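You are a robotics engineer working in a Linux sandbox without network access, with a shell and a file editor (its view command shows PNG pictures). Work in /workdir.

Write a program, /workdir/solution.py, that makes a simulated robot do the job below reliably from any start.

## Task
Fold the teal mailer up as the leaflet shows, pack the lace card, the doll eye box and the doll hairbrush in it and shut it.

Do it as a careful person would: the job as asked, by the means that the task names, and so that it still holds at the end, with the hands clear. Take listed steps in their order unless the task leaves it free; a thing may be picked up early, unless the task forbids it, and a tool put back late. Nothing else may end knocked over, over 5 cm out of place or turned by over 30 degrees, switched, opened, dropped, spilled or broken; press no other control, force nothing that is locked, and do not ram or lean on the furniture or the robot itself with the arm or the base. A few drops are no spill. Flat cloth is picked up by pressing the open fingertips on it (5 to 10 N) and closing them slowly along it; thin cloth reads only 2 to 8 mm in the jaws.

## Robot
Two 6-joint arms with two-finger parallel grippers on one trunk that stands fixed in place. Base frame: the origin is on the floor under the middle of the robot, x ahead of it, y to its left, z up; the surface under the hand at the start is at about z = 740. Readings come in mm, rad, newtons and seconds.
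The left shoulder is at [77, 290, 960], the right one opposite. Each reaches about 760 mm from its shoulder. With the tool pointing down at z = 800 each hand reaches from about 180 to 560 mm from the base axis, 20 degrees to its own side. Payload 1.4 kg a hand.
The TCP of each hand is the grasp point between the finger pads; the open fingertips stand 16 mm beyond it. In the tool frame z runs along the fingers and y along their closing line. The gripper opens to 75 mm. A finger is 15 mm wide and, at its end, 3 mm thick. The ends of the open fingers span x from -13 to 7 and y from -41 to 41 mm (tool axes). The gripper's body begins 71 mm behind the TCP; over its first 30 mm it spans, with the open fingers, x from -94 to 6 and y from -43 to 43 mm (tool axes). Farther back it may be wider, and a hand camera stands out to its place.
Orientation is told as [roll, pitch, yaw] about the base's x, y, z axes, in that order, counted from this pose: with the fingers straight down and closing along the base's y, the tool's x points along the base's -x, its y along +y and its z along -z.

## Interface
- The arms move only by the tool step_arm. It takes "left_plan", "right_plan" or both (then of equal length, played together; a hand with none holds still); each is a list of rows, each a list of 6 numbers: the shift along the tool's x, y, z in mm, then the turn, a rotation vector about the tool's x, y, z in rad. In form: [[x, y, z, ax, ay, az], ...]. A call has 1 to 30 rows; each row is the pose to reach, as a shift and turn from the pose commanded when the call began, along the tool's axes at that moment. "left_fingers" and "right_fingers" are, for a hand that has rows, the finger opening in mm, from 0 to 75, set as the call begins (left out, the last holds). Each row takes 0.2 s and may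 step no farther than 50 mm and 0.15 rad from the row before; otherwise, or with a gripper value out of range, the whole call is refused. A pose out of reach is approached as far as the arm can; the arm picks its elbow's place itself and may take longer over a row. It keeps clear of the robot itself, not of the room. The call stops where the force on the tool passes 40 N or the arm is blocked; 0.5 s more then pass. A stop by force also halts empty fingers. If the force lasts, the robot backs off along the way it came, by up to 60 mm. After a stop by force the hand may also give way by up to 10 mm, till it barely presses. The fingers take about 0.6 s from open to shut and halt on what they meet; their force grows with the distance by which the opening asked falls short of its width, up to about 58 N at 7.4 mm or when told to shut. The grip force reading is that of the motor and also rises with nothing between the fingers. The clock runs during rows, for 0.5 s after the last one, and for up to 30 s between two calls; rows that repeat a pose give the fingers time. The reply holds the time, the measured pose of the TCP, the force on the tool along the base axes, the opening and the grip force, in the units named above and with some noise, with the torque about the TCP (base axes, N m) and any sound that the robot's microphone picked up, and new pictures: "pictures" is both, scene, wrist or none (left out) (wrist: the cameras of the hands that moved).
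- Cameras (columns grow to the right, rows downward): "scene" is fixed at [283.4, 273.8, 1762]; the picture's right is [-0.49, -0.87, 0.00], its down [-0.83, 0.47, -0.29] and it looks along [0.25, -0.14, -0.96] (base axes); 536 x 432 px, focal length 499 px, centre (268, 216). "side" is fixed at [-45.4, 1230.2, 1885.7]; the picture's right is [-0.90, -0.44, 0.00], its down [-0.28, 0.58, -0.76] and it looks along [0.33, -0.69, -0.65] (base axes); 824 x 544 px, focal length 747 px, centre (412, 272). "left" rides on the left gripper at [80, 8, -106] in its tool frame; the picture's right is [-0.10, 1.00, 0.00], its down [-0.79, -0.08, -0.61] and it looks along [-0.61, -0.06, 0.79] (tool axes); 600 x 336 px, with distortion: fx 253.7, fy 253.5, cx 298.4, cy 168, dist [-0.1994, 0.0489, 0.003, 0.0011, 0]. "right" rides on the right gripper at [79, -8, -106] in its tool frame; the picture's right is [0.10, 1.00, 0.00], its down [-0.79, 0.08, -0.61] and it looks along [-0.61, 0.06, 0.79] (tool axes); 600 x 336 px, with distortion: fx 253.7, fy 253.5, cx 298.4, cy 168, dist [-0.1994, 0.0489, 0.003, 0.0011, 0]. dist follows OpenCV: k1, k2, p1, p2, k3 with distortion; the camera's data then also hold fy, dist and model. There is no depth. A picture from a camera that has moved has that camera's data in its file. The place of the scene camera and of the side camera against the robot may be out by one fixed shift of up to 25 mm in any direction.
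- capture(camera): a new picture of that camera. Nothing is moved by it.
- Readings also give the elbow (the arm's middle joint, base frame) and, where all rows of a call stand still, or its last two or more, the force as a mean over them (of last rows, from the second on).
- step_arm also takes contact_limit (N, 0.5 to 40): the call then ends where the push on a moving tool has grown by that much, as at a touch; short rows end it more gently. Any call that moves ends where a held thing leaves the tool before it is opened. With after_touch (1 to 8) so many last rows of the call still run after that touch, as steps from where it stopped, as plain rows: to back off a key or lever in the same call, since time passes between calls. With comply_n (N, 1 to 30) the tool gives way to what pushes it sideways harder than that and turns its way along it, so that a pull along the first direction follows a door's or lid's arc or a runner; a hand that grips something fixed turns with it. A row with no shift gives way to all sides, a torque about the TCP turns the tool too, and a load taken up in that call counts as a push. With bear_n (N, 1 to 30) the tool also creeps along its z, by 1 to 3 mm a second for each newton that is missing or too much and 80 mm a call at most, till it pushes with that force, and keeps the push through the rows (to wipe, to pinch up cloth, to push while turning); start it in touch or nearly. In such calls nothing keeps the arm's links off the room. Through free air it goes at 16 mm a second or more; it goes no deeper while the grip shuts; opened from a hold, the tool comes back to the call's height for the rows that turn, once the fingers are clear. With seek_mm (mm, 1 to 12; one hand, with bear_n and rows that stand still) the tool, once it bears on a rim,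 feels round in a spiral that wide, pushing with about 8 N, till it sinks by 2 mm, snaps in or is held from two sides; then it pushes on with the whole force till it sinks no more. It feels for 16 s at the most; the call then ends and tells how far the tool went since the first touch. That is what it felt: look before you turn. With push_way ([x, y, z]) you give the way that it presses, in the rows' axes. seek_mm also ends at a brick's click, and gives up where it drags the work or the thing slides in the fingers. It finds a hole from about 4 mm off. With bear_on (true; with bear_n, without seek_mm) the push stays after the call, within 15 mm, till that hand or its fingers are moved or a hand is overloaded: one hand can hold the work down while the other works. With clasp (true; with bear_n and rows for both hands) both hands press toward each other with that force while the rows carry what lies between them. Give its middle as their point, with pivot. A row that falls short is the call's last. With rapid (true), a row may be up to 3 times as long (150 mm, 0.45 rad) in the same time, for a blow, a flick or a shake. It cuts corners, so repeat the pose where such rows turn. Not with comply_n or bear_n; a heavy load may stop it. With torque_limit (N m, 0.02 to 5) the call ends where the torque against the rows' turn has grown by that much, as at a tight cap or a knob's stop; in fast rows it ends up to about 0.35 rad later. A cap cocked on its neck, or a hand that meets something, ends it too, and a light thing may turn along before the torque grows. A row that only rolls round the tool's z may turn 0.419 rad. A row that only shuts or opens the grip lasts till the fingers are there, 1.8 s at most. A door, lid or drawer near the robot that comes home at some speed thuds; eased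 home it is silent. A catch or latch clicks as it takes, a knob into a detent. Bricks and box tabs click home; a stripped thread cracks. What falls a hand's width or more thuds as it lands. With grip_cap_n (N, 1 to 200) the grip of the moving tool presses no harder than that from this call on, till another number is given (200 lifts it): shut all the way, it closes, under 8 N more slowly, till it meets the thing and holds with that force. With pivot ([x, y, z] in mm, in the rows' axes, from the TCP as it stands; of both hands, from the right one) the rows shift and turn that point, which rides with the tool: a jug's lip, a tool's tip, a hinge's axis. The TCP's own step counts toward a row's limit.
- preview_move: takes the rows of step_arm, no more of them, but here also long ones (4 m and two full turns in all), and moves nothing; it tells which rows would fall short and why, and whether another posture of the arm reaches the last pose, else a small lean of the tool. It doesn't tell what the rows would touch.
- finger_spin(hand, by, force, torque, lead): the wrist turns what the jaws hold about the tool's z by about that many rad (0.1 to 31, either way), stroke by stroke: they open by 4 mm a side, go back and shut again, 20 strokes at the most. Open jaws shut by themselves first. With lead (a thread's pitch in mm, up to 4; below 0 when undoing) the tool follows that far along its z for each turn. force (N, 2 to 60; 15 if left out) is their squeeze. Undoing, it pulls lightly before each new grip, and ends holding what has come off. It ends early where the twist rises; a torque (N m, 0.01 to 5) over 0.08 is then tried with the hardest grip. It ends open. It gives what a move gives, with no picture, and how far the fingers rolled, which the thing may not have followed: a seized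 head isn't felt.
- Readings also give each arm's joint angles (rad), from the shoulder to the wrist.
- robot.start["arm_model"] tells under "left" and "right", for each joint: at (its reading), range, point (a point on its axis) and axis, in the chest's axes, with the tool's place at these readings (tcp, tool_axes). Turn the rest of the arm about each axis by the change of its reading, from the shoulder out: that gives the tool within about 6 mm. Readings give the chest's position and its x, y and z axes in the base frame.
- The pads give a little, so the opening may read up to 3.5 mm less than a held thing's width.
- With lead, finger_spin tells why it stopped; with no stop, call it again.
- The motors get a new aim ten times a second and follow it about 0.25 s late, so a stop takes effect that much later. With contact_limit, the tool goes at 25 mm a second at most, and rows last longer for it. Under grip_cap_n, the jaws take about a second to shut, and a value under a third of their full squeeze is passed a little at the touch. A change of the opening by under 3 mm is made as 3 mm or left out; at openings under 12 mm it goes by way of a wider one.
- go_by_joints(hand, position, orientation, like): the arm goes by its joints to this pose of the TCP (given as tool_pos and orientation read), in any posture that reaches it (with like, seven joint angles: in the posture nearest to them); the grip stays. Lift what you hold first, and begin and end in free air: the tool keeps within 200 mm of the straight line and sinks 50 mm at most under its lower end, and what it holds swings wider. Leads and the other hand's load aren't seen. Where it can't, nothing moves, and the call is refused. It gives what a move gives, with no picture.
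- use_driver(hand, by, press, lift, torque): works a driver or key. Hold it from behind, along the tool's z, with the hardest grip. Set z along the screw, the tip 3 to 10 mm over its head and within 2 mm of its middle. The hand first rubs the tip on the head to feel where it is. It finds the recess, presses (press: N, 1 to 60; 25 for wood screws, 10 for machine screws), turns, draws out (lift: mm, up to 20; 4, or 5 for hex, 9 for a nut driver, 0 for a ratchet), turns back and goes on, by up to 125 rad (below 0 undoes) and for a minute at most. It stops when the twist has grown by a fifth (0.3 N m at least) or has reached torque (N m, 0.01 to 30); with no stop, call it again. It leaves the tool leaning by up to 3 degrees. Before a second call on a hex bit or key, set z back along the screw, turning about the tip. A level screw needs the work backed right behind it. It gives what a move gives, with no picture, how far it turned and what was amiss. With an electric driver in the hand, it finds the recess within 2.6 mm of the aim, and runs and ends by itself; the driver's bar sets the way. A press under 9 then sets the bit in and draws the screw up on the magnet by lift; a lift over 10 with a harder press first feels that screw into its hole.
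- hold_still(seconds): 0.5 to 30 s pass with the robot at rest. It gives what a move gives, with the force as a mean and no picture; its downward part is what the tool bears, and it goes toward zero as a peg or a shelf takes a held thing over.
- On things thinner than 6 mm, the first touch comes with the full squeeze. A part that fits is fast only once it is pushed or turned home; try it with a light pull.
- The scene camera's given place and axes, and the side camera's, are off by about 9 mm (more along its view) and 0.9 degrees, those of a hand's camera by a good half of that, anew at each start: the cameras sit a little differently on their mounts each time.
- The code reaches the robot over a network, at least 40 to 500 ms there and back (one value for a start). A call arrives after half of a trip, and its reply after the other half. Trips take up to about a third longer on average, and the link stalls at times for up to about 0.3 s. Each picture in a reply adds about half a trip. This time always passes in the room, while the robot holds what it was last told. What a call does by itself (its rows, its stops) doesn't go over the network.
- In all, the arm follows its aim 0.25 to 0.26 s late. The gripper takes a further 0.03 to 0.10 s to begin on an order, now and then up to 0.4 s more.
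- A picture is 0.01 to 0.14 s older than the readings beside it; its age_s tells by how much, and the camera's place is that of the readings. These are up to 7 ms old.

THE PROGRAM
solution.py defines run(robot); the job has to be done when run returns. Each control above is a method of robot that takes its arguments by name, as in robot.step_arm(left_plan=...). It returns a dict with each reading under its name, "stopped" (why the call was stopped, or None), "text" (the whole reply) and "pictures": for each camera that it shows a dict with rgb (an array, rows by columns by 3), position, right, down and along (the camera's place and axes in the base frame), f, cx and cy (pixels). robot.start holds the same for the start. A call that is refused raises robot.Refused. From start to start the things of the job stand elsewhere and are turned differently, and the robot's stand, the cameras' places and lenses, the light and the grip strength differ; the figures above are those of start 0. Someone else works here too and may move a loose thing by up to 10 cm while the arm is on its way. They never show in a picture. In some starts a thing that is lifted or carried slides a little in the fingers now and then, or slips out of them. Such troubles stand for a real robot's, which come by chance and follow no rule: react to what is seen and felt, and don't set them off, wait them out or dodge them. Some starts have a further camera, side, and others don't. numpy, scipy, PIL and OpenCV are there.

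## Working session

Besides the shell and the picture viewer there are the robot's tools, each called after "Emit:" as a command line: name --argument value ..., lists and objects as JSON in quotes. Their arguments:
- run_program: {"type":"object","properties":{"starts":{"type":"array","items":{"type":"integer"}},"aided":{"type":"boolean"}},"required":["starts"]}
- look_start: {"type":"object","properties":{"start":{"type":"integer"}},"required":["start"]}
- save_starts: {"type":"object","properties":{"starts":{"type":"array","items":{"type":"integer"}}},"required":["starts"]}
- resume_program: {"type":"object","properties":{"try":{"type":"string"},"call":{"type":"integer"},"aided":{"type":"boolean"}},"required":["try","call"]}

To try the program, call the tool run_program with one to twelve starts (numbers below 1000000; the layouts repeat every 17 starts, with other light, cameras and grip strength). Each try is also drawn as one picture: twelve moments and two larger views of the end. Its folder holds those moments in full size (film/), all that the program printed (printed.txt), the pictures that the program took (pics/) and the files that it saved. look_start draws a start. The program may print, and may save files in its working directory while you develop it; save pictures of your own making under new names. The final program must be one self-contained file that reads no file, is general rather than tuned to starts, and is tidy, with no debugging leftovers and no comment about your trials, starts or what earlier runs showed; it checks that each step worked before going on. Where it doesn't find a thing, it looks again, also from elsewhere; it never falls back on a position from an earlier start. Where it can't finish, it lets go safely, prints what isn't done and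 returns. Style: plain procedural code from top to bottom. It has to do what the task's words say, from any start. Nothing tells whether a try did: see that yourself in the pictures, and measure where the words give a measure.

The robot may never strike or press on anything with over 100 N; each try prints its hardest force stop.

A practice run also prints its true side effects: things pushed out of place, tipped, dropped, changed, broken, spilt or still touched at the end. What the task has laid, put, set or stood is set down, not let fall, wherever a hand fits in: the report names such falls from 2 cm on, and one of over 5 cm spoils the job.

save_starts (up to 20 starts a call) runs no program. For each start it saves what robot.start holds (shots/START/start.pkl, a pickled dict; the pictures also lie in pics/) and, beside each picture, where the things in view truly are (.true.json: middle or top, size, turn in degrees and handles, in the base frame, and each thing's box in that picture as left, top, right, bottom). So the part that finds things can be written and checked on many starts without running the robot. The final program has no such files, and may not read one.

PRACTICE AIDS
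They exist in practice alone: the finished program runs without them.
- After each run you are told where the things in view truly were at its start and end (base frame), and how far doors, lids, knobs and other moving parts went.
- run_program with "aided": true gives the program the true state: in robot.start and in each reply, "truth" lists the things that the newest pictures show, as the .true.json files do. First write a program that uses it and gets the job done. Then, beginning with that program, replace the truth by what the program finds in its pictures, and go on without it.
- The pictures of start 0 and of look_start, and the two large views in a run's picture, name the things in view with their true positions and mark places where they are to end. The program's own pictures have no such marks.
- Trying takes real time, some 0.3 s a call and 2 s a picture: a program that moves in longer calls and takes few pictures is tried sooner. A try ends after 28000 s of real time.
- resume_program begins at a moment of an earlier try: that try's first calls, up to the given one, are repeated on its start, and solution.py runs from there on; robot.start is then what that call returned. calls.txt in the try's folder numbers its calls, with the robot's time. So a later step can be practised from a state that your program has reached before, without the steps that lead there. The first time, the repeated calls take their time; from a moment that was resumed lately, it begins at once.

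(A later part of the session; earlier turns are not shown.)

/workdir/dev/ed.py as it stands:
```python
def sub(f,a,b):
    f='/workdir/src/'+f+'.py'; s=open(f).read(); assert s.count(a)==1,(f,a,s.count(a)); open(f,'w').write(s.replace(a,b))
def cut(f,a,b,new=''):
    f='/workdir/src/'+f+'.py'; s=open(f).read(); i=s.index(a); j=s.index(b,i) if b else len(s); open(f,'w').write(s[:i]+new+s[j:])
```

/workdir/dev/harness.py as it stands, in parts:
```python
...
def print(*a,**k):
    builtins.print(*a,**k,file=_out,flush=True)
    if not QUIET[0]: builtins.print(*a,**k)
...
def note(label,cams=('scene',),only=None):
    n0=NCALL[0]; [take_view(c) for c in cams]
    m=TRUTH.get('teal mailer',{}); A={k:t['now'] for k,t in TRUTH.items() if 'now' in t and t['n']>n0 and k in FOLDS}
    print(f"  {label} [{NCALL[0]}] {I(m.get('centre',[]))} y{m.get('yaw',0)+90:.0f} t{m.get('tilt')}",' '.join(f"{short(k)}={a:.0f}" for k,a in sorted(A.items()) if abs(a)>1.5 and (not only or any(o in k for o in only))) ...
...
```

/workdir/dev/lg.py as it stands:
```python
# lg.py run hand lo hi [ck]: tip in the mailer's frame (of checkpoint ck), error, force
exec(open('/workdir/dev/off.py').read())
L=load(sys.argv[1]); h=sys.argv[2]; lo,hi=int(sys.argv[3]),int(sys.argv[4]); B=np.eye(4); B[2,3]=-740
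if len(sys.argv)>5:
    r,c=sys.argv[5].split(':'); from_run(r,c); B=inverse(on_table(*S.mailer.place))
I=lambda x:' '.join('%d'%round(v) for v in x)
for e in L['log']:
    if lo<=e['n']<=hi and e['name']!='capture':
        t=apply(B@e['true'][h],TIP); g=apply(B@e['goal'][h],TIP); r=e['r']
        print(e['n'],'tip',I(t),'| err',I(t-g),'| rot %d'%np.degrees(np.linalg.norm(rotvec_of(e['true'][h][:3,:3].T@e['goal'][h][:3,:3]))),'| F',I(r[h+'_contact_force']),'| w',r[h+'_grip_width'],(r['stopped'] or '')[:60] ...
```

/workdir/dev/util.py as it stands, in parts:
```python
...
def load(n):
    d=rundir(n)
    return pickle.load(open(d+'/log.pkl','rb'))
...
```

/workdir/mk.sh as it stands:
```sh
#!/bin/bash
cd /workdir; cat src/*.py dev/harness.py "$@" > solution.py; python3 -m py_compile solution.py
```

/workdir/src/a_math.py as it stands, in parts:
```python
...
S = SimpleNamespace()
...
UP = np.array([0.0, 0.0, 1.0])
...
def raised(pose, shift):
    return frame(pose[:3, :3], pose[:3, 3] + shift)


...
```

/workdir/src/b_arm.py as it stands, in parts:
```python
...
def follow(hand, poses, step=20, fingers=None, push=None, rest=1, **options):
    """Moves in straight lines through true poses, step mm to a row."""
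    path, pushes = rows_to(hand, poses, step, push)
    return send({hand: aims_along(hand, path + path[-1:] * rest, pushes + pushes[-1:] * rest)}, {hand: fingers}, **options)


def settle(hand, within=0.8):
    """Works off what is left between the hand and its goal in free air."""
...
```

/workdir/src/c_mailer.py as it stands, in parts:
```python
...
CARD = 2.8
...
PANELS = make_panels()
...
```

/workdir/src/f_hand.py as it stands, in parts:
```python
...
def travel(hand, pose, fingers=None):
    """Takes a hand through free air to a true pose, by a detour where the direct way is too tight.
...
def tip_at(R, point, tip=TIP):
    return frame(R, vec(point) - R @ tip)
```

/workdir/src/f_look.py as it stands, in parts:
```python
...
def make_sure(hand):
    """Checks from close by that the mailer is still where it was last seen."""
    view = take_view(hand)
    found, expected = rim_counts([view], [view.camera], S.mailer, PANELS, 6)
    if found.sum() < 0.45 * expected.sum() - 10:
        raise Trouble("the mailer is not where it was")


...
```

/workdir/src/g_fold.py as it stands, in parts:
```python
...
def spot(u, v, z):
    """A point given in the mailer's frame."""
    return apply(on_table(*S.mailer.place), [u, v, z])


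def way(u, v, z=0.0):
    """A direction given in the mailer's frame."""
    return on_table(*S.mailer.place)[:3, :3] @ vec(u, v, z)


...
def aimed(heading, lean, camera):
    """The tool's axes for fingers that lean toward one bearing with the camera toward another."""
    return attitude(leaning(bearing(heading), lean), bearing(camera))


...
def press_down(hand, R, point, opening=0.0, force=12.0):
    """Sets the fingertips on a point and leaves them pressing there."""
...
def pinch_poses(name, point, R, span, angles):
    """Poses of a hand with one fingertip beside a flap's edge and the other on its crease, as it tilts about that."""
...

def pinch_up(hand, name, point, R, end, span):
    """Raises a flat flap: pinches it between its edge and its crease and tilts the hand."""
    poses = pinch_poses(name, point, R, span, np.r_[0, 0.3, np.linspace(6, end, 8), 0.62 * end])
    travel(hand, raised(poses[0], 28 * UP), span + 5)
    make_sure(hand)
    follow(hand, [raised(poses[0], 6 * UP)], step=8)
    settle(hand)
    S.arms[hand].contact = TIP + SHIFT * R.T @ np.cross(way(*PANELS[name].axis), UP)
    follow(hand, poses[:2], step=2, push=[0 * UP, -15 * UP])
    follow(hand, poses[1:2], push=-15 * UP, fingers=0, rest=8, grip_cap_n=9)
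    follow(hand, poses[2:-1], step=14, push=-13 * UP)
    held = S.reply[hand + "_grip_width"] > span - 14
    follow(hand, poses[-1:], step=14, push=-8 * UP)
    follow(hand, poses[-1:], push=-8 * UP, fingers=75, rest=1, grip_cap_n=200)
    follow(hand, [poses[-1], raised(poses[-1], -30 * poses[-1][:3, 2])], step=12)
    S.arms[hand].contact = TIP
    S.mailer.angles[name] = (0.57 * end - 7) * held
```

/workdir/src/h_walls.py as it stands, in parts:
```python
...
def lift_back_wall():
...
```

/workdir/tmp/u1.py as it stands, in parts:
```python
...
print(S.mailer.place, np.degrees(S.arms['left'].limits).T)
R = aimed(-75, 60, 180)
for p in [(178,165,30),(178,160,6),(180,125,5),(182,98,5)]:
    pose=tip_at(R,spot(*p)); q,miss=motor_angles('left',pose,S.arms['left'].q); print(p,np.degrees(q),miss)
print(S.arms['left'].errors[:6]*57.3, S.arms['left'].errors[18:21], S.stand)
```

```bash
cd /workdir && cat > tmp/e1.py <<'E'
import sys; sys.path.insert(0,'dev')
from ed import *
cut('g_fold','def pinch_up(',None,'''def pinch_up(hand, name, point, R, end, span):
    """Raises a flat flap: pinches it between its edge and its crease and tilts the hand.

    The arm leans inward meanwhile, which keeps the finger on the crease from sliding.
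    """
    poses = pinch_poses(name, point, R, span, np.r_[0, 0.3, np.linspace(6, end, 8), 0.62 * end])
    inward = 2.5 * np.cross(way(*PANELS[name].axis), UP)
    travel(hand, raised(poses[0], 28 * UP), span + 5)
    make_sure(hand)
    follow(hand, [raised(poses[0], 6 * UP)], step=8)
    settle(hand)
    follow(hand, poses[:2], step=2, push=[0 * UP, -15 * UP])
    follow(hand, poses[1:2], push=inward - 15 * UP, fingers=span - 10, rest=7, grip_cap_n=9)
    follow(hand, poses[2:-1], step=14, push=inward - 13 * UP)
    follow(hand, poses[-1:], step=14, push=-8 * UP)
    follow(hand, poses[-1:], push=-8 * UP, fingers=75, rest=1, grip_cap_n=200)
    follow(hand, [poses[-1], raised(poses[-1], -30 * poses[-1][:3, 2])], step=12)
    S.mailer.angles[name] = 0.57 * end - 7


''')
sub('h_walls','''    R = aimed(-75, 60, 180)
    travel("left", tip_at(R, spot(178, 165, 30)), 0)
    follow("left", [tip_at(R, spot(178, 160, 6))], step=8)
''','''    R, nearer = aimed(-75, 60, 180), aimed(-70, 58, 180)
    travel("left", tip_at(nearer, spot(178, 162, 30)), 0)
    follow("left", [tip_at(nearer, spot(178, 158, 6))], step=8)
''')
E
python3 tmp/e1.py; cat > dev/x.py <<'E'
RESUME=('091_start10',178)
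STOP[0]=lambda:S.mailer.angles['back']>60
E
./mk.sh dev/x.py; cat src/a_math.py | head -40; cat src/d_vision2.py
```

```text
"""Folds a roll-end mailer with two arms, packs three things in it and shuts it.

Lengths are in mm and poses are 4 x 4 matrices in the world frame, in which the table top is z = TABLE.
"""
import re
from itertools import product
from types import SimpleNamespace

import cv2
import numpy as np
from scipy.ndimage import map_coordinates
from scipy.sparse.csgraph import dijkstra
from scipy.spatial.distance import cdist
from scipy.spatial.transform import Rotation

TABLE = 740.0
HANDS = ("left", "right")
S = SimpleNamespace()


class Trouble(Exception):
    """A step has gone wrong."""


# ---------------------------------------------------------------- geometry

DOWN = np.diag([-1.0, 1.0, -1.0])
UP = np.array([0.0, 0.0, 1.0])


def vec(*x):
    return np.array(x[0] if len(x) == 1 else x, float)


def unit(v):
    v = np.asarray(v, float)
    return v / (np.linalg.norm(v, axis=-1, keepdims=True) + 1e-12)


def turn(rotvec):
# ---------------------------------------------------------------- following the mailer

VIEW_SPREAD = {True: vec(0.6, 0.6, 0.6, 0.002, 0.002, 0.002), False: vec(1.5, 1.5, 1.5, 0.0015, 0.0015, 0.0015)}


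def fit_mailer(views, shift, folds, reaches):
    """Fits the mailer's place (off by about shift mm) and these folds (name: degrees of doubt) to its silhouette."""
    names, count = list(folds), 3 + len(folds)
    guess = np.r_[S.mailer.place, [S.mailer.angles[n] for n in names], np.zeros(6 * len(views))]
    spread = np.r_[shift, shift, shift / 150, list(folds.values()), np.ravel([VIEW_SPREAD[v.name in HANDS] for v in views])]

    def shaped(x):
        return SimpleNamespace(place=x[:3], angles={**S.mailer.angles, **dict(zip(names, x[3:count]))})

    x = guess.copy()
    for reach in reaches:
        rims = [find_rims(v, v.camera @ nudge(x[count + 6 * i:][:6]), shaped(x), reach) for i, v in enumerate(views)]
        for _ in range(3):
            steps = spread * 1e-3
            poses = [vec(list(panel_poses(shaped(x + np.eye(len(x))[k] * steps[k] * (k < count))).values())) for k in range(count + 1)]
            normal, slope = np.diag(spread ** -2.0), (x - guess) / spread ** 2
            for i, (view, edges) in enumerate(zip(views, rims)):
                own = np.arange(6) + count + 6 * i
                r, camera_part = jacobian(lambda y: rim_misses(view, view.camera @ nudge(y), poses[-1], edges), x[own], steps[own])
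                camera = view.camera @ nudge(x[own])
                Jm = np.column_stack([(rim_misses(view, camera, poses[k], edges) - r) / steps[k] for k in range(count)] + [camera_part])
                weights, used = edges.trust / (1 + (r / (reach / 7)) ** 2) / (reach / 3) ** 2, np.r_[:count, own]
                normal[np.ix_(used, used)] += Jm.T @ (Jm * weights[:, None])
                slope[used] += Jm.T @ (weights * r)
            x = x - np.linalg.solve(normal, slope)
    S.mailer = shaped(x)
    return [view.camera @ nudge(x[count + 6 * i:][:6]) for i, view in enumerate(views)]


def rim_counts(views, cameras, mailer, names, reach=1.5):
    """For each panel, how many of its rim points are seen where the model has them, and how many should be."""
    among = np.isin(RIM_PANEL, [list(PANELS).index(name) for name in names])
    rims = [find_rims(view, camera, mailer, reach, among) for view, camera in zip(views, cameras)]
    return [sum(np.bincount(getattr(r, part), minlength=len(PANELS)) for r in rims) for part in ("panel", "expected")]


def side_angles(side, outer, bend):
    """The folds of a side whose two upper creases are bent by so much in all and left to themselves."""
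    top = np.interp(bend, (20, 60, 115, 180), (0, 8, 39, 90))
    return {f"{side} outer": outer, f"{side} top": top, f"{side} inner": bend - top}


def scan_fold(views, cameras, name):
    """Sets a fold to the angle, of all that it may have, that the pictures bear out best; an outer wall or the lid with what hangs on it."""
    def support(angles):
        found, expected = rim_counts(views, cameras, refolded(angles), carried_by(name), 2.5)
        weights = [1 if panel in angles else 0.5 for panel in PANELS]
        return weights @ (found - 0.4 * expected) - 0.03 * max([abs(angles[n] - S.mailer.angles[n]) for n in angles])

    if "outer" in name:
        side = name.split()[0]
        choices = [side_angles(side, outer, bend) for outer in range(0, 76, 5) for bend in range(15, 136, 8)] + [side_angles(side, 90, 180)]
    elif name == "lid":
        choices = [{name: lid, "tuck": tuck} for lid in range(0, 64, 3) for tuck in (50, 62, 74)]
        choices += [{name: lid, "tuck": np.interp(lid, (60, 75, 90), (104, 100, 88))} for lid in range(58, 92, 3)]
    else:
        choices = [{name: angle} for angle in range(0, 126, 3 if name == "back" else 5)]
    S.mailer = refolded(max([{n: S.mailer.angles[n] for n in choices[0]}] + choices, key=support))


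def read_mailer(views, changed, shift=10):
    """Finds the mailer's place and folds in pictures, where some may have changed by much. Tells the share that fits."""
    loose = [n for name in changed for n in (carried_by(name) if "outer" in name else [name])]
    folds = {name: 10 if name in loose else 2.5 if angle > 3 else 0.4 for name, angle in S.mailer.angles.items()}
    cameras = fit_mailer(views, shift, folds, (22, 14, 8, 4))
    for name in FOLDS:
        if name in changed:
            scan_fold(views, cameras, name)
    cameras = fit_mailer(views, 3, {name: min(doubt, 4) for name, doubt in folds.items()}, (5, 3, 3))
    found, expected = rim_counts(views, cameras, S.mailer, PANELS)
    return found.sum() / max(expected.sum(), 80)
```

Emit:
resume_program --try "091_start10" --call 178 --aided true

```text
start 10: the program ran to its end; ended at 1027 s after 330 calls; force stops 0; side effects: none; picture: runs/095_start10/film.png
truly, at the start (base frame, mm): teal mailer middle [412.0, 214.0, 741.0], turned -69.0 degrees; lace card middle [327.0, -19.0, 748.0], turned -27.0 degrees; teal mailer inside top [416.0, 215.0, 743.0], turned -69.0 degrees; doll eye box middle [539.0, -99.0, 748.0], turned 94.0 degrees; doll hairbrush middle [607.0, -44.0, 748.0], turned -100.0 degrees; teal mailer front wall middle [321.0, 180.0, 741.0], turned to 0.0 degrees (shut 90.0, open 0.0); teal mailer left front ear middle [279.0, 295.0, 741.0], turned to -0.0 degrees (shut 90.0, open 0.0); pinned hair strip middle [335.0, -496.0, 756.0], turned 0.0 degrees; teal mailer left outer wall middle [365.0, 340.0, 741.0], turned to 0.0 degrees (shut 90.0, open 0.0); pinned hair strip middle [391.0, -496.0, 756.0], turned 0.0 degrees; teal mailer left wall top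 middle [351.0, 378.0, 741.0], turned to 0.0 degrees (shut 90.0, open 0.0); teal mailer right front ear middle [365.0, 65.0, 741.0], turned to -0.0 degrees (shut 90.0, open 0.0); pinned hair strip middle [447.0, -496.0, 756.0], turned 0.0 degrees; teal mailer back wall middle [504.0, 248.0, 741.0], turned to -0.0 degrees (shut 90.0, open 0.0); teal mailer left inner wall middle [337.0, 415.0, 741.0], turned to 0.0 degrees (shut 90.0, open 0.0); teal mailer left back ear middle [460.0, 363.0, 741.0], turned to 0.0 degrees (shut 90.0, open 0.0)
truly, at the end (base frame, mm): teal mailer middle [354.0, 112.0, 741.0], turned -84.0 degrees; lace card middle [557.0, -345.0, 748.0], turned 140.0 degrees; teal mailer inside top [358.0, 112.0, 743.0], turned -84.0 degrees; doll eye box middle [539.0, -99.0, 748.0], turned 94.0 degrees; doll hairbrush middle [629.0, -70.0, 748.0], turned -142.0 degrees; teal mailer left lid wing middle [405.0, 226.0, 875.0], turned to 36.9 degrees (shut 90.0, open 0.0); teal mailer right lid wing middle [444.0, 6.0, 873.0], turned to 0.1 degrees (shut 90.0, open 0.0); teal mailer tuck flap middle [444.0, 121.0, 965.0], turned to 0.1 degrees (shut 90.0, open 0.0); teal mailer lid middle [432.0, 120.0, 873.0], turned to 0.8 degrees (shut 90.0, open 0.0); teal mailer left back ear middle [411.0, 240.0, 776.0], turned to -7.7 degrees (shut 90.0, open 0.0); teal mailer right back ear middle [436.0, -3.0, 776.0], turned to -7.7 degrees (shut 90.0, open 0.0); teal mailer left inner wall middle [332.0, 323.0, 753.0], turned to 17.8 degrees (shut 90.0, open 0.0); teal mailer right inner wall middle [375.0, -100.0, 751.0], turned to 15.4 degrees (shut 90.0, open 0.0); teal mailer right front ear middle [271.0, -20.0, 752.0], turned to 0.0 degrees (shut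 90.0, open 0.0); teal mailer left wall top middle [336.0, 285.0, 742.0], turned to 0.1 degrees (shut 90.0, open 0.0); teal mailer right wall top middle [371.0, -62.0, 742.0], turned to 0.1 degrees (shut 90.0, open 0.0)
truly, parts that move: teal mailer front wall turns from 90 (shut) to 0 (open) degrees: 0 at the start, 0 to 41.5 on the way, 16.9 at the end; teal mailer left front ear turns from 90 (shut) to 0 (open) degrees: -0 at the start, -0 to -0 on the way, 0 at the end; teal mailer left outer wall turns from 90 (shut) to 0 (open) degrees: 0 at the start, -0.1 to 0.2 on the way, -0 at the end; teal mailer left wall top turns from 90 (shut) to 0 (open) degrees: 0 at the start, -1.5 to 2.7 on the way, 0.1 at the end; teal mailer right front ear turns from 90 (shut) to 0 (open) degrees: -0 at the start, -0 to -0 on the way, 0 at the end; teal mailer back wall turns from 90 (shut) to 0 (open) degrees: -0 at the start, -0.1 to 146 on the way, 82 at the end; teal mailer left inner wall turns from 90 (shut) to 0 (open) degrees: 0 at the start, 0 to 49.8 on the way, 17.8 at the end; teal mailer left back ear turns from 90 (shut) to 0 (open) degrees: 0 at the start, -20.1 to 1.8 on the way, -7.7 at the end
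real 315 cpu 43 sim 1026.8
```

```bash
cd /workdir && cat runs/095_start10/out.txt; python3 - <<'E'
import pickle
L=pickle.load(open('/workdir/runs/095_start10/log.pkl','rb'))['log']
for h in ('left','right'): print([e['r'][h+'_grip_width'] for e in L if e['name']=='step_arm' and e['r'][h+'_contact_force'][2]>6 and e['r'][h+'_grip_width']>3])
E
```

```text
fold t400 (377 113 -0) off 0 -1 1 s97 Rinner=14/15 ck 197
fold t435 (377 113 -0) off 0 -1 -0 s97 front=17/17 ck 218
fold t474 (378 107 -1) off 0 -1 0 s97 Linner=17/18 ck 239
fold t514 (377 104 -0) off 0 -1 -0 s97 Lwing=27/27 ck 260
  pick[266] c0.0 p36 t180 w14 rush:r88(2 -1 1)
clear_way t554 (377 104 -0) off 0 -1 -0 s96  ck 279
  find card:l64(-21 281 -44) card:r23(170 496 48) card:s36(-33 491 15)  box:l87(-0 -1 2)  box:r21(219 262 -82)  box:s74(-1 -1 -2) rush:l92(1 -2 -2) rush:r15(107 237 -111) rush:s90(0 0 1)
  find card:r27(9 249 43) card:r51(-14 216 -42) card:r75(0 0 -3)
  pick[293] c0.0 p29 t180 w43 card:r77(1 -2 1)
clear_way t620 (377 104 -0) off 0 -1 -0 s97  ck 310
  find card:l64(-25 281 -40) card:r23(168 489 48) card:s37(-38 492 15)  box:l87(-1 2 2)  box:r20(220 241 -82)  box:s74(-1 -1 -2) rush:l91(-1 -1 0) rush:r15(109 225 41) rush:s90(0 0 1)
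  find card:r29(7 252 43) card:r47(-13 218 -31) card:r74(1 -2 -3)
  pick[323] c0.0 p29 t180 w44 card:r76(2 -1 1)
clear_way t680 (377 104 -0) off 0 -1 -0 s97  ck 336
  find card:l64(-22 279 -43) card:r24(170 481 49) card:s37(-36 492 16)  box:l87(-2 -0 2)  box:r21(220 247 -86)  box:s74(-1 -1 -2) rush:l91(-0 -2 -2) rush:r16(108 221 39) rush:s90(0 0 1)
  find card:r26(9 248 44) card:r51(-14 215 -41) card:r76(1 0 -2)
  pick[348] c0.0 p29 t180 w44 card:r77(1 -2 -2)
clear_way t740 (377 104 -0) off 0 -1 -0 s97  ck 362
  find card:l64(-24 281 -40) card:r23(170 491 48) card:s36(-38 493 15)  box:l87(-1 0 2)  box:r21(220 256 -82)  box:s74(-1 -1 -2) rush:l91(-0 -2 -2) rush:r15(108 237 41) rush:s90(0 0 1)
slide_bla t779 (380 116 -0) off 1 -1 -0 s96  ck 380
fold t901 (378 115 -2) off -0 -1 0 s96 back=22/22 lift_b~11 bend_b~18 ck 444
fold t1023 (354 110 6) off -0 -2 -0 s90 back=82/82 LBear=0/-8 Lwing=37/37 RBear=-0/-8 lift_b~5 bend_b~10 ck 508
real 315 cpu 43 sim 1026.8
[74.5, 68.0, 67.8, 74.5, 75.0, 63.8, 63.8, 63.8, 74.5, 68.9, 55.2, 54.9, 55.2, 74.5]
[75.0, 68.3, 63.8, 63.3, 74.8]
```

```bash
cd /workdir && python3 dev/lg.py 95.10 left 385 426 95.10:380 | cut -c1-70; echo; python3 dev/lg.py 95.10 left 449 480 95.10:444 | cut -c1-70; cat src/d_vision3.py
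```

```text
385 tip -150 313 266 | err 0 -1 2 | rot 0 | F 1 -1 -2 | w 0.0  
386 tip 178 162 28 | err 0 0 -2 | rot 0 | F -6 -2 1 | w 0.0  
387 tip 177 158 4 | err -1 0 -2 | rot 0 | F -1 1 2 | w 0.0  
388 tip 179 98 3 | err -3 0 -2 | rot 0 | F 2 2 -2 | w 0.0  
389 tip 180 95 9 | err -2 -1 0 | rot 0 | F 8 5 -4 | w 0.0  
390 tip 181 96 11 | err -1 0 -2 | rot 0 | F 4 2 -3 | w 0.0  
391 tip 178 95 20 | err -3 -1 1 | rot 0 | F 8 4 -6 | w 0.0  
392 tip 177 95 24 | err -2 -1 -1 | rot 0 | F 7 3 -5 | w 0.0  
393 tip 177 96 34 | err 0 0 -1 | rot 0 | F 5 2 -4 | w 0.0  
394 tip 175 96 41 | err 0 0 -1 | rot 0 | F 6 4 -5 | w 0.0  
395 tip 171 96 51 | err 0 0 -1 | rot 0 | F 7 3 -4 | w 0.0  
396 tip 167 96 62 | err 0 0 1 | rot 0 | F 2 2 -2 | w 0.0  
397 tip 160 98 73 | err 0 2 1 | rot 0 | F 7 3 -3 | w 0.0  
398 tip 155 98 79 | err 3 2 -3 | rot 1 | F 5 2 -4 | w 0.0  
399 tip 141 98 92 | err 0 2 0 | rot 0 | F 7 2 -2 | w 0.0  
400 tip 130 98 100 | err 1 2 -1 | rot 0 | F 6 2 -2 | w 0.0  
401 tip 118 98 107 | err 1 2 -1 | rot 0 | F 7 2 -2 | w 0.0  
402 tip 103 97 113 | err 0 1 -1 | rot 0 | F 7 4 -2 | w 0.0  
403 tip 89 97 117 | err 0 1 -2 | rot 0 | F 7 5 -3 | w 0.0  
404 tip 75 97 121 | err 0 1 0 | rot 0 | F 5 3 -1 | w 0.0  
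405 tip 59 97 121 | err -1 1 -1 | rot 0 | F 6 3 -2 | w 0.0  
406 tip 38 93 121 | err -7 -3 0 | rot 2 | F 3 2 -1 | w 0.0  
407 tip 23 89 121 | err -8 -7 3 | rot 2 | F 4 1 -2 | w 0.0  
408 tip 161 97 70 | err -1 -1 2 | rot 0 | F -4 -1 2 | w 0.0  
409 tip 137 72 41 | err 0 0 1 | rot 0 | F 3 2 -2 | w 0.0  
410 tip 131 71 47 | err 0 -1 -3 | rot 0 | F 4 1 -3 | w 0.0  
411 tip 124 71 59 | err 0 -1 0 | rot 0 | F 5 2 -3 | w 0.0  
412 tip 113 70 67 | err -2 -2 0 | rot 0 | F 4 2 -4 | w 0.0  
413 tip 104 71 76 | err -1 -1 2 | rot 0 | F 2 2 -3 | w 0.0  
414 tip 92 71 81 | err -3 -1 1 | rot 0 | F 6 3 -4 | w 0.0  
415 tip 83 72 85 | err -1 0 2 | rot 0 | F 2 2 -1 | w 0.0  
416 tip 71 72 86 | err -1 0 0 | rot 0 | F 4 1 -2 | w 0.0  
417 tip 59 71 86 | err -1 -1 0 | rot 0 | F 4 1 -3 | w 0.0  
418 tip 49 72 86 | err 0 0 1 | rot 0 | F 3 1 -2 | w 0.0  
419 tip 32 72 83 | err -5 0 1 | rot 0 | F 1 -1 -4 | w 0.0  
420 tip 38 76 74 | err 4 4 -7 | rot 2 | F -2 0 -2 | w 0.0  
421 tip 38 76 75 | err 5 4 -7 | rot 2 | F 0 -1 -1 | w 0.0  
422 tip 39 76 75 | err 5 4 -7 | rot 2 | F -1 0 -1 | w 0.0  
423 tip 24 75 70 | err 1 3 -7 | rot 1 | F 2 1 -1 | w 0.0  
424 tip 13 73 64 | err -1 1 -7 | rot 1 | F 2 1 -3 | w 0.0  
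425 tip 5 74 60 | err -2 2 -7 | rot 1 | F 2 0 -4 | w 0.0  
426 tip -6 76 49 | err -8 4 -12 | rot 2 | F 2 2 -1 | w 0.0  

449 tip -157 311 266 | err 0 0 2 | rot 0 | F 0 -2 -1 | w 0.0  
450 tip 179 164 29 | err 1 2 -1 | rot 0 | F -6 -2 1 | w 0.0  
451 tip 174 158 2 | err -4 0 -4 | rot 0 | F -6 -2 3 | w 0.0  
452 tip 178 95 3 | err -4 -3 -2 | rot 1 | F 5 2 -2 | w 0.0  
453 tip 182 92 13 | err 0 -4 4 | rot 0 | F 5 1 -2 | w 0.0  
454 tip 179 92 14 | err -3 -4 1 | rot 1 | F 0 -1 0 | w 0.0  
455 tip 182 95 23 | err 1 -1 3 | rot 0 | F 6 2 -3 | w 0.0  
456 tip 177 94 28 | err -3 -2 2 | rot 1 | F 9 2 -3 | w 0.0  
457 tip 177 96 37 | err -1 0 3 | rot 0 | F 6 2 -2 | w 0.0  
458 tip 173 96 45 | err -2 0 3 | rot 1 | F 6 2 -2 | w 0.0  
459 tip 171 95 53 | err 0 -1 1 | rot 0 | F 4 2 -2 | w 0.0  
460 tip 166 95 62 | err 0 -1 1 | rot 0 | F 6 2 -2 | w 0.0  
461 tip 159 96 71 | err 0 0 -1 | rot 0 | F 5 1 -3 | w 0.0  
462 tip 153 99 80 | err 2 3 -2 | rot 0 | F 6 0 -2 | w 0.0  
463 tip 143 98 91 | err 2 2 -1 | rot 1 | F 6 2 -2 | w 0.0  
464 tip 132 97 99 | err 2 1 -2 | rot 1 | F 6 2 -2 | w 0.0  
465 tip 119 97 107 | err 3 1 -2 | rot 0 | F 4 1 -1 | w 0.0  
466 tip 104 97 115 | err 1 1 0 | rot 0 | F 7 2 -2 | w 0.0  
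467 tip 90 98 119 | err 1 2 0 | rot 0 | F 5 2 -2 | w 0.0  
468 tip 77 97 122 | err 2 1 0 | rot 0 | F 5 2 -2 | w 0.0  
469 tip 61 98 122 | err 1 2 0 | rot 0 | F 5 3 -1 | w 0.0  
470 tip 46 96 121 | err 1 0 0 | rot 0 | F 5 2 -1 | w 0.0  
471 tip 31 98 119 | err 0 2 1 | rot 0 | F 5 2 -2 | w 0.0  
472 tip 161 99 69 | err -1 1 1 | rot 0 | F -5 -1 1 | w 0.0  
473 tip 139 75 39 | err 1 3 -1 | rot 0 | F 4 3 -1 | w 0.0  
474 tip 133 74 47 | err 2 2 -3 | rot 1 | F 6 1 -2 | w 0.0  
475 tip 124 71 58 | err 0 -1 -2 | rot 0 | F 6 3 -1 | w 0.0  
476 tip 114 74 64 | err -1 2 -3 | rot 0 | F 6 1 -5 | w 0.0  
477 tip 103 72 71 | err -2 0 -3 | rot 0 | F 5 3 -6 | w 0.0  
478 tip 94 74 77 | err -1 2 -2 | rot 0 | F 4 1 -5 | w 0.0  
479 tip 82 73 82 | err -1 1 -2 | rot 0 | F 4 -1 -4 | w 0.0  
480 tip 71 73 83 | err -1 1 -3 | rot 0 | F 5 1 -4 | w 0.0  
# ---------------------------------------------------------------- finding the things and the furniture

def oblong(first, last, half):
    return vec([(first, -half), (last, -half), (last, half), (first, half)])


def oval(middle, long, short):
    angles = np.linspace(0, 2 * np.pi, 16, endpoint=False)
    return np.c_[middle + long * np.cos(angles), short * np.sin(angles)]


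# Each thing's parts: outline, bottom, top, and the colours of top and sides relative to the table's.
TAN, WHITE, PURPLE, BROWN = vec(1.25, 1, 0.68), vec(1.3, 1.3, 1.27), vec(0.38, 0.3, 0.52), vec(0.6, 0.46, 0.32)
LOOKS = {"lace card": [(oblong(-38, 38, 20), 6, 8, TAN, 0.7 * TAN), (oblong(-28, 28, 21.5), 0, 14, WHITE, 0.75 * WHITE),
                       (oblong(-6.5, 6.5, 22), 0, 16, PURPLE, PURPLE)],
         "doll eye box": [(oblong(-26, 26, 20), 0, 16, vec(1.4, 1.38, 1.3), 0.8 * PURPLE), (oval(0, 18, 9), 16, 16, 0.9 * WHITE, WHITE)],
         "doll hairbrush": [(oblong(-47, 0, 6.5), 0, 12, TAN, 0.75 * TAN), (oval(22, 25, 17), 0, 8, TAN, 0.75 * TAN),
                            (oval(22, 18, 11), 8, 14, BROWN, BROWN)]}
SIZES = {"lace card": (76, 44), "doll eye box": (52, 40), "doll hairbrush": (94, 34)}
THING_MIDDLE, SURE = TABLE + 8, 0.55


def contrast(ratios):
    """Colours relative to the table's, as logarithms in which hue counts for more than brightness."""
    logs = np.log(ratios)
    level = logs.mean(-1, keepdims=True)
    return np.clip(level, -0.7, 0.3) + 2.5 * (logs - level)


def contrast_map(view, corner, size, pitch):
    """The contrast to the table on the plane through the things' middles; 0 where that is hidden, teal or furniture."""
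    rgb, clear = [from_above(view, image, corner, size, THING_MIDDLE, pitch)
                  for image in (view.picture["rgb"] + np.float32(4), view.free * (view.tint < 0.22))]
    x, y = np.meshgrid(*[corner[i] + np.arange(0, size[i], pitch) - S.station[i] for i in (0, 1)], indexing="ij")
    clear = (clear > 0.9) & (x > -222) & (x < 285) & ((y > np.where(x > 185, 68, 30)) | ((abs(x - 85) < 90) & (abs(y + 145) < 105)))
    if clear.sum() < 50:
        return 0 * rgb
    rough = contrast(np.maximum(rgb, 4) / np.median(rgb[clear], axis=0))
    bare = (clear & (abs(rough).max(2) < 0.2)).astype(np.float32)[..., None]
    table, weight = [cv2.blur(image, (int(90 / pitch),) * 2) for image in (rough * bare, bare)]
    return ((rough - table / (weight[..., None] + 0.05)) * clear[..., None]).astype(np.float32)


def thing_picture(name, yaw, parallax, pitch, blur):
    """How a thing should look in a contrast map, and the patch of the map by which that is judged."""
    half = int((58 + 9 * abs(parallax).max()) / pitch)
    image = np.zeros((2 * half + 1, 2 * half + 1, 3), np.float32)
    for z in range(0, 17, 2):
        for outline, bottom, top, top_colour, side_colour in LOOKS[name]:
            if bottom <= z <= top:
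                cells = (outline @ turn([0, 0, yaw])[:2, :2].T + (z - 8) * parallax) / pitch + half
                colour = contrast(top_colour if z == top else side_colour).tolist()
                cv2.fillPoly(image, [np.round(16 * cells[:, ::-1]).astype(np.int32)], colour, shift=4)
    patch = cv2.dilate(image.any(2).astype(np.float32), cv2.getStructuringElement(cv2.MORPH_ELLIPSE, (1 + 2 * int(7 / pitch),) * 2))
    return cv2.GaussianBlur(image, (0, 0), blur / pitch), patch


def match_thing(view, name, middle, reach, yaws, pitch, taken):
    """How well (up to 1) a thing fits a view near a point, but not at taken ones, and at which place (x, y, yaw)."""
    sight = vec(*middle[:2], THING_MIDDLE) - view.camera[:3, 3]
    parallax, blur = np.clip(sight[:2] / -sight[2], -3, 3), np.linalg.norm(sight) / view.picture["f"]
    corner = vec(middle[:2]) - reach - 62 - 9 * abs(parallax).max()
    seen = contrast_map(view, corner, 2 * (middle[:2] - corner), pitch)
    for place in taken:
        cv2.circle(seen, ((place[:2] - corner)[::-1] / pitch).astype(int).tolist(), int(38 / pitch), (0, 0, 0), -1)
    best = -1, None
    for yaw in yaws:
        image, patch = thing_picture(name, yaw, parallax, pitch, blur)
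        energy = cv2.matchTemplate((seen ** 2).sum(2), patch, cv2.TM_CCORR) + (image ** 2).sum()
        _, fit, _, (column, row) = cv2.minMaxLoc(2 * cv2.matchTemplate(seen, image, cv2.TM_CCORR) / energy)
        if fit > best[0]:
            best = fit, vec(*(corner + pitch * (vec(row, column) + len(image) // 2)), yaw)
    return best


def best_match(view, name, middle, reach, taken=()):
    yaws = np.radians(np.arange(0, 360 if name == "doll hairbrush" else 180, 15))
    place = match_thing(view, name, middle, reach, yaws, 2.5, taken)[1]
    return match_thing(view, name, place, 8, place[2] + np.radians(np.arange(-12, 13, 2)), 1.0, taken)


def locate_thing(view, name, middle, reach):
    """The best fit of a thing, and its place, where none of the other things fits better."""
    taken = []
    for _ in LOOKS:
        fit, place = best_match(view, name, middle, reach, taken)
        if fit < SURE or all(best_match(view, rival, place, 8, taken)[0] < fit for rival in LOOKS if rival != name):
            return fit, place
        taken.append(place)
    return 0, place


# The other work on the table, counted from the middle of the nearer row of red hair strips: boxes with a rounded skin.
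FURNITURE = [((-174, -38, 0), (174, 33, 27), 0), ((-80, -142, 87), (-80, -142, 87), 73), ((-205, -190, 0), (-20, -95, 70), 0),
             ((178, -360, 0), (330, 70, 130), 0), ((212, -360, 0), (330, 70, 280), 0), ((272, 232, 0), (400, 663, 280), 0),
             ((-174, -326, 0), (174, -250, 27), 0)]


def locate_station(views):
    """The middle of the row of red strips that has no other to its left, and how well it was seen."""
    corner, size, pitch, red, seen = vec(100, -700), (750, 1000), 3.0, 0, 0.01
    for view in views:
        rgb = view.picture["rgb"].astype(np.float32)
        red += from_above(view, (rgb[..., 0] > 1.7 * rgb[..., 1] + 5) * view.free, corner, size, TABLE + 18, pitch)
        seen += from_above(view, view.free, corner, size, TABLE + 18, pitch)
    row = np.zeros((141, 121), np.float32)
    for x in np.arange(-140, 141, 56):
        for y, weight in ((0, 1), (288, -1)):
            cv2.ellipse(row, (12 + round(y / pitch), 70 + round(x / pitch)), (8, 5), 0, 0, 360, weight, -1)
    _, fit, _, (column, line) = cv2.minMaxLoc(cv2.matchTemplate(red / seen, cv2.GaussianBlur(row, (0, 0), 2), cv2.TM_CCORR))
    return corner + pitch * vec(line + 70, column + 12), fit / (row > 0).sum()
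```

```bash
cd /workdir && ls runs/095_start10/pics | grep -c side; cat > dev/x.py <<'E'
RESUME=('095_start10',380)
def main():
    press_down("right", aimed(30, 37, 275), spot(-20, 57, CARD), force=13)
    WATCH.update(every=1,cams=('scene','left'),only=('back','left wing','lid'))
    lift_back_wall(); note('end')
E
./mk.sh dev/x.py
```

```text
0
```

Emit:
resume_program --try "095_start10" --call 380 --aided true

```text
start 10: the program ran to its end; ended at 859 s after 67 calls; force stops 0; side effects: mailer is still touched; picture: runs/096_start10/film.png
truly, at the start (base frame, mm): teal mailer middle [412.0, 214.0, 741.0], turned -69.0 degrees; lace card middle [327.0, -19.0, 748.0], turned -27.0 degrees; teal mailer inside top [416.0, 215.0, 743.0], turned -69.0 degrees; doll eye box middle [539.0, -99.0, 748.0], turned 94.0 degrees; doll hairbrush middle [607.0, -44.0, 748.0], turned -100.0 degrees; teal mailer front wall middle [321.0, 180.0, 741.0], turned to 0.0 degrees (shut 90.0, open 0.0); teal mailer left front ear middle [279.0, 295.0, 741.0], turned to -0.0 degrees (shut 90.0, open 0.0); pinned hair strip middle [335.0, -496.0, 756.0], turned 0.0 degrees; teal mailer left outer wall middle [365.0, 340.0, 741.0], turned to 0.0 degrees (shut 90.0, open 0.0); pinned hair strip middle [391.0, -496.0, 756.0], turned 0.0 degrees; teal mailer left wall top middle [351.0, 378.0, 741.0], turned to 0.0 degrees (shut 90.0, open 0.0); teal mailer right front ear middle [365.0, 65.0, 741.0], turned to -0.0 degrees (shut 90.0, open 0.0); pinned hair strip middle [447.0, -496.0, 756.0], turned 0.0 degrees; teal mailer back wall middle [504.0, 248.0, 741.0], turned to -0.0 degrees (shut 90.0, open 0.0); teal mailer left inner wall middle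 [337.0, 415.0, 741.0], turned to 0.0 degrees (shut 90.0, open 0.0); teal mailer left back ear middle [460.0, 363.0, 741.0], turned to 0.0 degrees (shut 90.0, open 0.0)
truly, at the end (base frame, mm): teal mailer middle [378.0, 115.0, 741.0], turned -92.0 degrees; teal mailer inside top [382.0, 115.0, 743.0], turned -92.0 degrees; doll eye box middle [539.0, -99.0, 748.0], turned 94.0 degrees; doll hairbrush middle [629.0, -70.0, 748.0], turned -142.0 degrees; teal mailer left lid wing middle [516.0, 223.0, 853.0], turned to 28.1 degrees (shut 90.0, open 0.0); teal mailer front wall middle [281.0, 118.0, 752.0], turned to 17.0 degrees (shut 90.0, open 0.0); teal mailer left back ear middle [465.0, 236.0, 769.0], turned to 0.1 degrees (shut 90.0, open 0.0); teal mailer left outer wall middle [381.0, 250.0, 742.0], turned to 0.0 degrees (shut 90.0, open 0.0); teal mailer left front ear middle [286.0, 241.0, 752.0], turned to 0.0 degrees (shut 90.0, open 0.0); teal mailer lid middle [523.0, 111.0, 844.0], turned to 0.8 degrees (shut 90.0, open 0.0); teal mailer left wall top middle [382.0, 290.0, 742.0], turned to 0.1 degrees (shut 90.0, open 0.0); teal mailer back wall middle [462.0, 113.0, 770.0], turned to 50.4 degrees (shut 90.0, open 0.0); teal mailer tuck flap middle [581.0, 110.0, 917.0], turned to 0.1 degrees (shut 90.0, open 0.0); teal mailer left inner wall middle [383.0, 328.0, 753.0], turned to 17.7 degrees (shut 90.0, open 0.0); teal mailer right front ear middle [279.0, -4.0, 752.0], turned to 0.0 degrees (shut 90.0, open 0.0); teal mailer right outer wall middle [374.0, -20.0, 742.0], turned to 0.1 degrees (shut 90.0, open 0.0)
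truly, parts that move: teal mailer front wall turns from 90 (shut) to 0 (open) degrees: 0 at the start, 0 to 41.5 on the way, 17 at the end; teal mailer left front ear turns from 90 (shut) to 0 (open) degrees: -0 at the start, -0 to -0 on the way, 0 at the end; teal mailer left outer wall turns from 90 (shut) to 0 (open) degrees: 0 at the start, -0.1 to 0.2 on the way, 0 at the end; teal mailer left wall top turns from 90 (shut) to 0 (open) degrees: 0 at the start, -1.5 to 2.7 on the way, 0.1 at the end; teal mailer right front ear turns from 90 (shut) to 0 (open) degrees: -0 at the start, -0 to -0 on the way, 0 at the end; teal mailer back wall turns from 90 (shut) to 0 (open) degrees: -0 at the start, -0.1 to 105.2 on the way, 50.4 at the end; teal mailer left inner wall turns from 90 (shut) to 0 (open) degrees: 0 at the start, 0 to 49.8 on the way, 17.7 at the end; teal mailer left back ear turns from 90 (shut) to 0 (open) degrees: 0 at the start, 0 to 0.2 on the way, 0.1 at the end
real 50 cpu 1 sim 857.9
```

```bash
cd /workdir && cat runs/096_start10/out.txt | cut -c1-150
```

```text
  l push -0 -1 2|tip 180 95 9|lag 1 1 -0|w0 [391] 379 117 741 y0 t0 back=2 Lwing=45
  l push 0 -1 2|tip 180 96 13|lag 1 0 0|w0 [394] 379 117 741 y0 t0 back=4 Lwing=45
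  l push 0 -1 2|tip 179 96 19|lag 2 0 0|w0 [397] 379 117 741 y0 t0 back=7 Lwing=46
  l push 0 -1 2|tip 178 95 24|lag 1 1 2|w0 [400] 379 117 741 y0 t0 back=9 Lwing=46
  l push 0 -1 2|tip 176 95 33|lag 1 1 1|w0 [403] 379 117 741 y-1 t0 back=13 Lwing=47 lid=3
  l push -0 -1 3|tip 174 96 41|lag 1 -0 1|w0 [406] 379 117 742 y-1 t0 back=15 Lwing=47 lid=4
  l push -0 -1 3|tip 171 96 50|lag 0 -0 2|w0 [409] 379 117 742 y-1 t0 back=19 Lwing=47 lid=4
  l push -0 -1 3|tip 166 96 60|lag -0 -0 1|w0 [412] 379 116 742 y-1 t0 back=25 Lwing=47 lid=4
  l push -1 -1 3|tip 159 97 72|lag 0 -1 -0|w0 [415] 378 116 742 y-1 t0 back=31 Lwing=47 lid=5
  l push -1 -1 3|tip 152 97 82|lag -1 -1 -0|w0 [418] 378 116 742 y-1 t0 back=37 Lwing=47 lid=5
  l push -1 -1 2|tip 143 98 92|lag -2 -2 0|w0 [421] 378 116 741 y-1 t0 back=43 Lwing=46 lid=5
  l push -2 -1 2|tip 131 98 100|lag -2 -2 1|w0 [424] 378 116 741 y-1 t0 back=50 Lwing=48 lid=5
  l push -2 -2 2|tip 118 98 107|lag -1 -2 1|w0 [427] 378 116 741 y-2 t0 back=57 Lwing=49 lid=5
  l push -2 -2 2|tip 103 97 114|lag -0 -1 1|w0 [430] 378 116 741 y-2 t0 back=65 Lwing=52 lid=5
  l push -2 -2 1|tip 89 97 117|lag 0 -1 2|w0 [433] 378 115 741 y-2 t0 back=72 Lwing=52 lid=5
  l push -2 -2 1|tip 76 97 120|lag -1 -1 1|w0 [436] 378 115 741 y-2 t0 back=78 Lwing=51 lid=5
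  l push -3 -2 1|tip 58 93 126|lag 2 3 -4|w0 [439] 378 115 741 y-2 t0 back=92 Lwing=33 lid=5
  l push -2 -2 0|tip 42 91 124|lag 4 5 -3|w0 [442] 378 115 741 y-2 t0 back=100 Lwing=32 lid=5
  l push -2 -1 0|tip 29 94 121|lag 2 2 -3|w0 [445] 378 115 741 y-2 t0 back=105 Lwing=32 lid=5
  end [447] 378 115 741 y-2 t0 back=50 front=17 Linner=18 Lwing=28
real 50 cpu 1 sim 857.9
```

```bash
cd /workdir && python3 - <<'E'
import pickle
L=pickle.load(open('/workdir/runs/095_start10/log.pkl','rb'))['log']
for e in L:
    if 384<=e['n']<=440 and 'truth' in e['r']:
        print(e['n'],e['name'],[(t['name'][12:],t['now']) for t in e['r']['truth'] if 'now' in t and ('back wall' in t['name'] or 'lid' in t['name'])])
E
ls runs/095_start10/film; sed -n '400,440p' runs/095_start10/calls.txt | awk '{printf "%s:%s ",$1,$2}'
```

```text
384 step_arm [('back wall', 0.0)]
385 step_arm [('back wall', 0.0)]
386 step_arm [('left lid wing', 26.7), ('back wall', 0.0), ('lid', -0.0)]
387 step_arm [('left lid wing', 26.7), ('back wall', 0.0), ('lid', -0.0)]
388 step_arm [('left lid wing', 42.0), ('lid', -0.0), ('back wall', 0.0)]
389 step_arm [('left lid wing', 44.8), ('lid', -0.0), ('back wall', 1.8)]
390 step_arm [('left lid wing', 45.0), ('lid', -0.0), ('back wall', 2.9)]
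391 step_arm [('left lid wing', 45.7), ('lid', 0.9), ('back wall', 7.2)]
392 step_arm [('left lid wing', 45.9), ('lid', 1.1), ('back wall', 9.1)]
393 step_arm [('left lid wing', 46.5), ('lid', 2.8), ('back wall', 12.2)]
394 step_arm [('left lid wing', 46.9), ('lid', 4.1), ('back wall', 15.0)]
395 step_arm [('left lid wing', 47.0), ('lid', 4.5), ('back wall', 19.6)]
396 step_arm [('left lid wing', 47.0), ('lid', 4.6), ('back wall', 25.1)]
397 step_arm [('left lid wing', 46.8), ('lid', 4.8), ('back wall', 31.0)]
398 step_arm [('left lid wing', 46.8), ('lid', 4.8), ('back wall', 34.7)]
399 step_arm [('left lid wing', 50.3), ('lid', 4.8), ('back wall', 43.4)]
400 step_arm [('left lid wing', 51.7), ('lid', 5.0), ('back wall', 49.2)]
401 step_arm [('left lid wing', 54.4), ('lid', 5.0), ('back wall', 55.5)]
402 step_arm [('left lid wing', 56.0), ('lid', 5.0), ('back wall', 63.2)]
403 step_arm [('left lid wing', 56.6), ('lid', 5.0), ('back wall', 70.3)]
404 step_arm [('left lid wing', 59.9), ('back wall', 76.2), ('lid', 5.0)]
405 step_arm [('left lid wing', 62.7), ('back wall', 83.3), ('lid', 5.0)]
406 step_arm [('back wall', 27.7), ('left lid wing', 36.9), ('lid', -0.5)]
407 step_arm [('back wall', 27.7), ('left lid wing', 36.9), ('lid', -0.5)]
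408 step_arm [('left lid wing', 30.2), ('lid', -0.9), ('back wall', 21.3)]
409 step_arm [('left lid wing', 23.7), ('back wall', 14.1), ('lid', -1.2)]
410 step_arm [('left lid wing', 25.5), ('back wall', 17.4), ('lid', -1.2)]
411 step_arm [('left lid wing', 27.2), ('back wall', 20.7), ('lid', -1.2)]
412 step_arm [('left lid wing', 27.2), ('back wall', 20.7), ('lid', -1.2)]
413 step_arm [('left lid wing', 27.2), ('back wall', 20.7), ('lid', -1.2)]
414 step_arm [('left lid wing', 27.2), ('back wall', 20.7), ('lid', -1.2)]
415 step_arm [('left lid wing', 27.2), ('back wall', 20.7), ('lid', -1.2)]
416 step_arm [('back wall', 20.7), ('left lid wing', 27.2), ('lid', -1.2)]
417 step_arm [('back wall', 20.7), ('left lid wing', 27.2), ('lid', -1.2)]
418 step_arm [('back wall', 20.7), ('left lid wing', 27.2), ('lid', -1.2)]
419 step_arm [('back wall', 20.7), ('left lid wing', 27.2), ('lid', -1.2)]
420 step_arm [('back wall', 20.7), ('left lid wing', 27.2), ('lid', -1.2)]
421 step_arm [('back wall', 21.7), ('left lid wing', 27.2)]
422 step_arm [('back wall', 21.7), ('left lid wing', 27.2), ('lid', -1.1)]
423 step_arm [('back wall', 21.7), ('left lid wing', 27.2), ('lid', -1.1)]
424 step_arm [('back wall', 21.7), ('left lid wing', 27.2), ('lid', -1.1)]
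425 step_arm [('back wall', 21.7), ('left lid wing', 27.2), ('lid', -1.1)]
426 step_arm [('back wall', 21.7), ('left lid wing', 27.2), ('lid', -1.1)]
427 step_arm [('back wall', 21.7), ('left lid wing', 27.2), ('lid', -1.1)]
428 step_arm [('back wall', 21.8), ('left lid wing', 27.2), ('lid', -1.1)]
429 step_arm [('back wall', 22.0), ('left lid wing', 27.3)]
430 step_arm [('back wall', 22.0), ('left lid wing', 27.3)]
431 step_arm [('back wall', 22.2), ('left lid wing', 27.3), ('lid', -1.1)]
432 step_arm [('back wall', 22.2), ('left lid wing', 27.3), ('lid', -1.1)]
433 step_arm [('back wall', 22.2), ('left lid wing', 27.3), ('lid', -1.1)]
434 step_arm [('back wall', 22.2), ('left lid wing', 27.3), ('lid', -1.1)]
435 step_arm [('back wall', 22.2), ('left lid wing', 27.3), ('lid', -1.1)]
436 step_arm [('left lid wing', 27.3), ('back wall', 22.2), ('lid', -1.1)]
437 step_arm [('right lid wing', 0.1), ('back wall', 22.2)]
438 step_arm []
439 step_arm []
440 hold_still []
00_0s.png
01_50s.png
02_83s.png
03_135s.png
04_230s.png
05_331s.png
06_476s.png
07_586s.png
08_682s.png
09_781s.png
10_902s.png
11_1027s.png
400:823.0 401:824.3 402:825.6 403:826.9 404:828.2 405:829.5 406:830.8 407:832.0 408:836.7 409:839.4 410:840.7 411:841.9 412:843.2 413:844.5 414:845.8 415:847.2 416:848.5 417:849.8 418:851.0 419:852.4 420:853.5 421:857.8 422:863.4 423:864.7 424:865.9 425:867.3 426:868.5 427:869.6 428:871.3 429:873.6 430:874.8 431:877.6 432:879.0 433:880.4 434:881.9 435:883.4 436:886.5 437:893.6 438:897.9 439:899.6 440:901.0 
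```

```bash
cd /workdir && python3 - <<'E'
import re,glob,collections,numpy as np
R=collections.defaultdict(list)
for f in glob.glob('runs/0[89]*/out.txt'):
    for l in open(f):
        if l.startswith('  find') or l.startswith('  pick'):
            for n,c,s,x,y,a in re.findall(r'(card|box|rush):(\w)(\d+)\((-?\d+) (-?\d+) (-?\d+)\)',l):
                R[n,c if l.startswith('  find') else 'P',np.hypot(int(x),int(y))<22].append(int(s))
for k in sorted(R): v=np.sort(R[k]); print(k,len(v),'low',v[:6],'med',np.median(v),'high',v[-8:])
E
```

```text
('box', 'P', np.True_) 25 low [61 65 68 70 72 73] med 78.0 high [80 80 81 81 81 81 82 86]
('box', 'l', np.False_) 52 low [13 29 30 32 33 34] med 38.0 high [40 41 41 42 45 52 55 55]
('box', 'l', np.True_) 38 low [50 74 79 79 80 81] med 84.0 high [87 87 87 87 88 88 88 88]
('box', 'r', np.False_) 56 low [0 0 0 1 1 1] med 21.0 high [39 41 45 45 46 51 54 59]
('box', 'r', np.True_) 79 low [16 17 22 24 25 25] med 73.0 high [85 85 86 86 86 87 87 88]
('box', 's', np.False_) 53 low [ 0 28 28 36 40 42] med 53.0 high [53 53 53 53 53 53 53 53]
('box', 's', np.True_) 54 low [58 60 64 64 65 65] med 74.0 high [78 80 80 81 81 81 81 84]
('card', 'P', np.False_) 1 low [24] med 24.0 high [24]
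('card', 'P', np.True_) 37 low [59 61 62 62 63 65] med 70.0 high [75 75 76 77 77 77 78 79]
('card', 'l', np.False_) 22 low [33 37 39 39 40 42] med 52.5 high [56 57 63 64 64 64 64 65]
('card', 'l', np.True_) 60 low [48 54 55 55 57 59] med 63.0 high [67 68 68 69 69 69 69 70]
('card', 'r', np.False_) 97 low [ 0  3  3  3  9 12] med 38.0 high [47 47 47 51 51 53 54 56]
('card', 'r', np.True_) 70 low [42 44 48 65 65 66] med 70.0 high [81 81 81 82 83 83 84 84]
('card', 's', np.False_) 15 low [17 23 25 28 31 35] med 36.0 high [36 36 37 37 37 40 40 42]
('card', 's', np.True_) 84 low [40 52 57 58 59 59] med 71.0 high [75 76 76 76 76 77 77 77]
('rush', 'P', np.True_) 25 low [75 79 82 84 84 84] med 88.0 high [88 88 88 88 89 89 89 90]
('rush', 'l', np.False_) 12 low [46 49 53 54 55 58] med 58.0 high [55 58 58 63 67 67 68 74]
('rush', 'l', np.True_) 72 low [68 73 74 75 75 86] med 91.0 high [92 92 93 93 93 93 93 94]
('rush', 'r', np.False_) 88 low [ 0  1  1  2  5 10] med 22.0 high [32 33 35 46 59 60 65 76]
('rush', 'r', np.True_) 32 low [46 70 71 76 81 82] med 92.0 high [93 93 93 93 93 94 94 95]
('rush', 's', np.False_) 7 low [30 41 44 46 46 47] med 46.0 high [30 41 44 46 46 47 47]
('rush', 's', np.True_) 94 low [76 77 84 86 86 86] med 90.0 high [91 91 91 91 91 91 92 92]
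```

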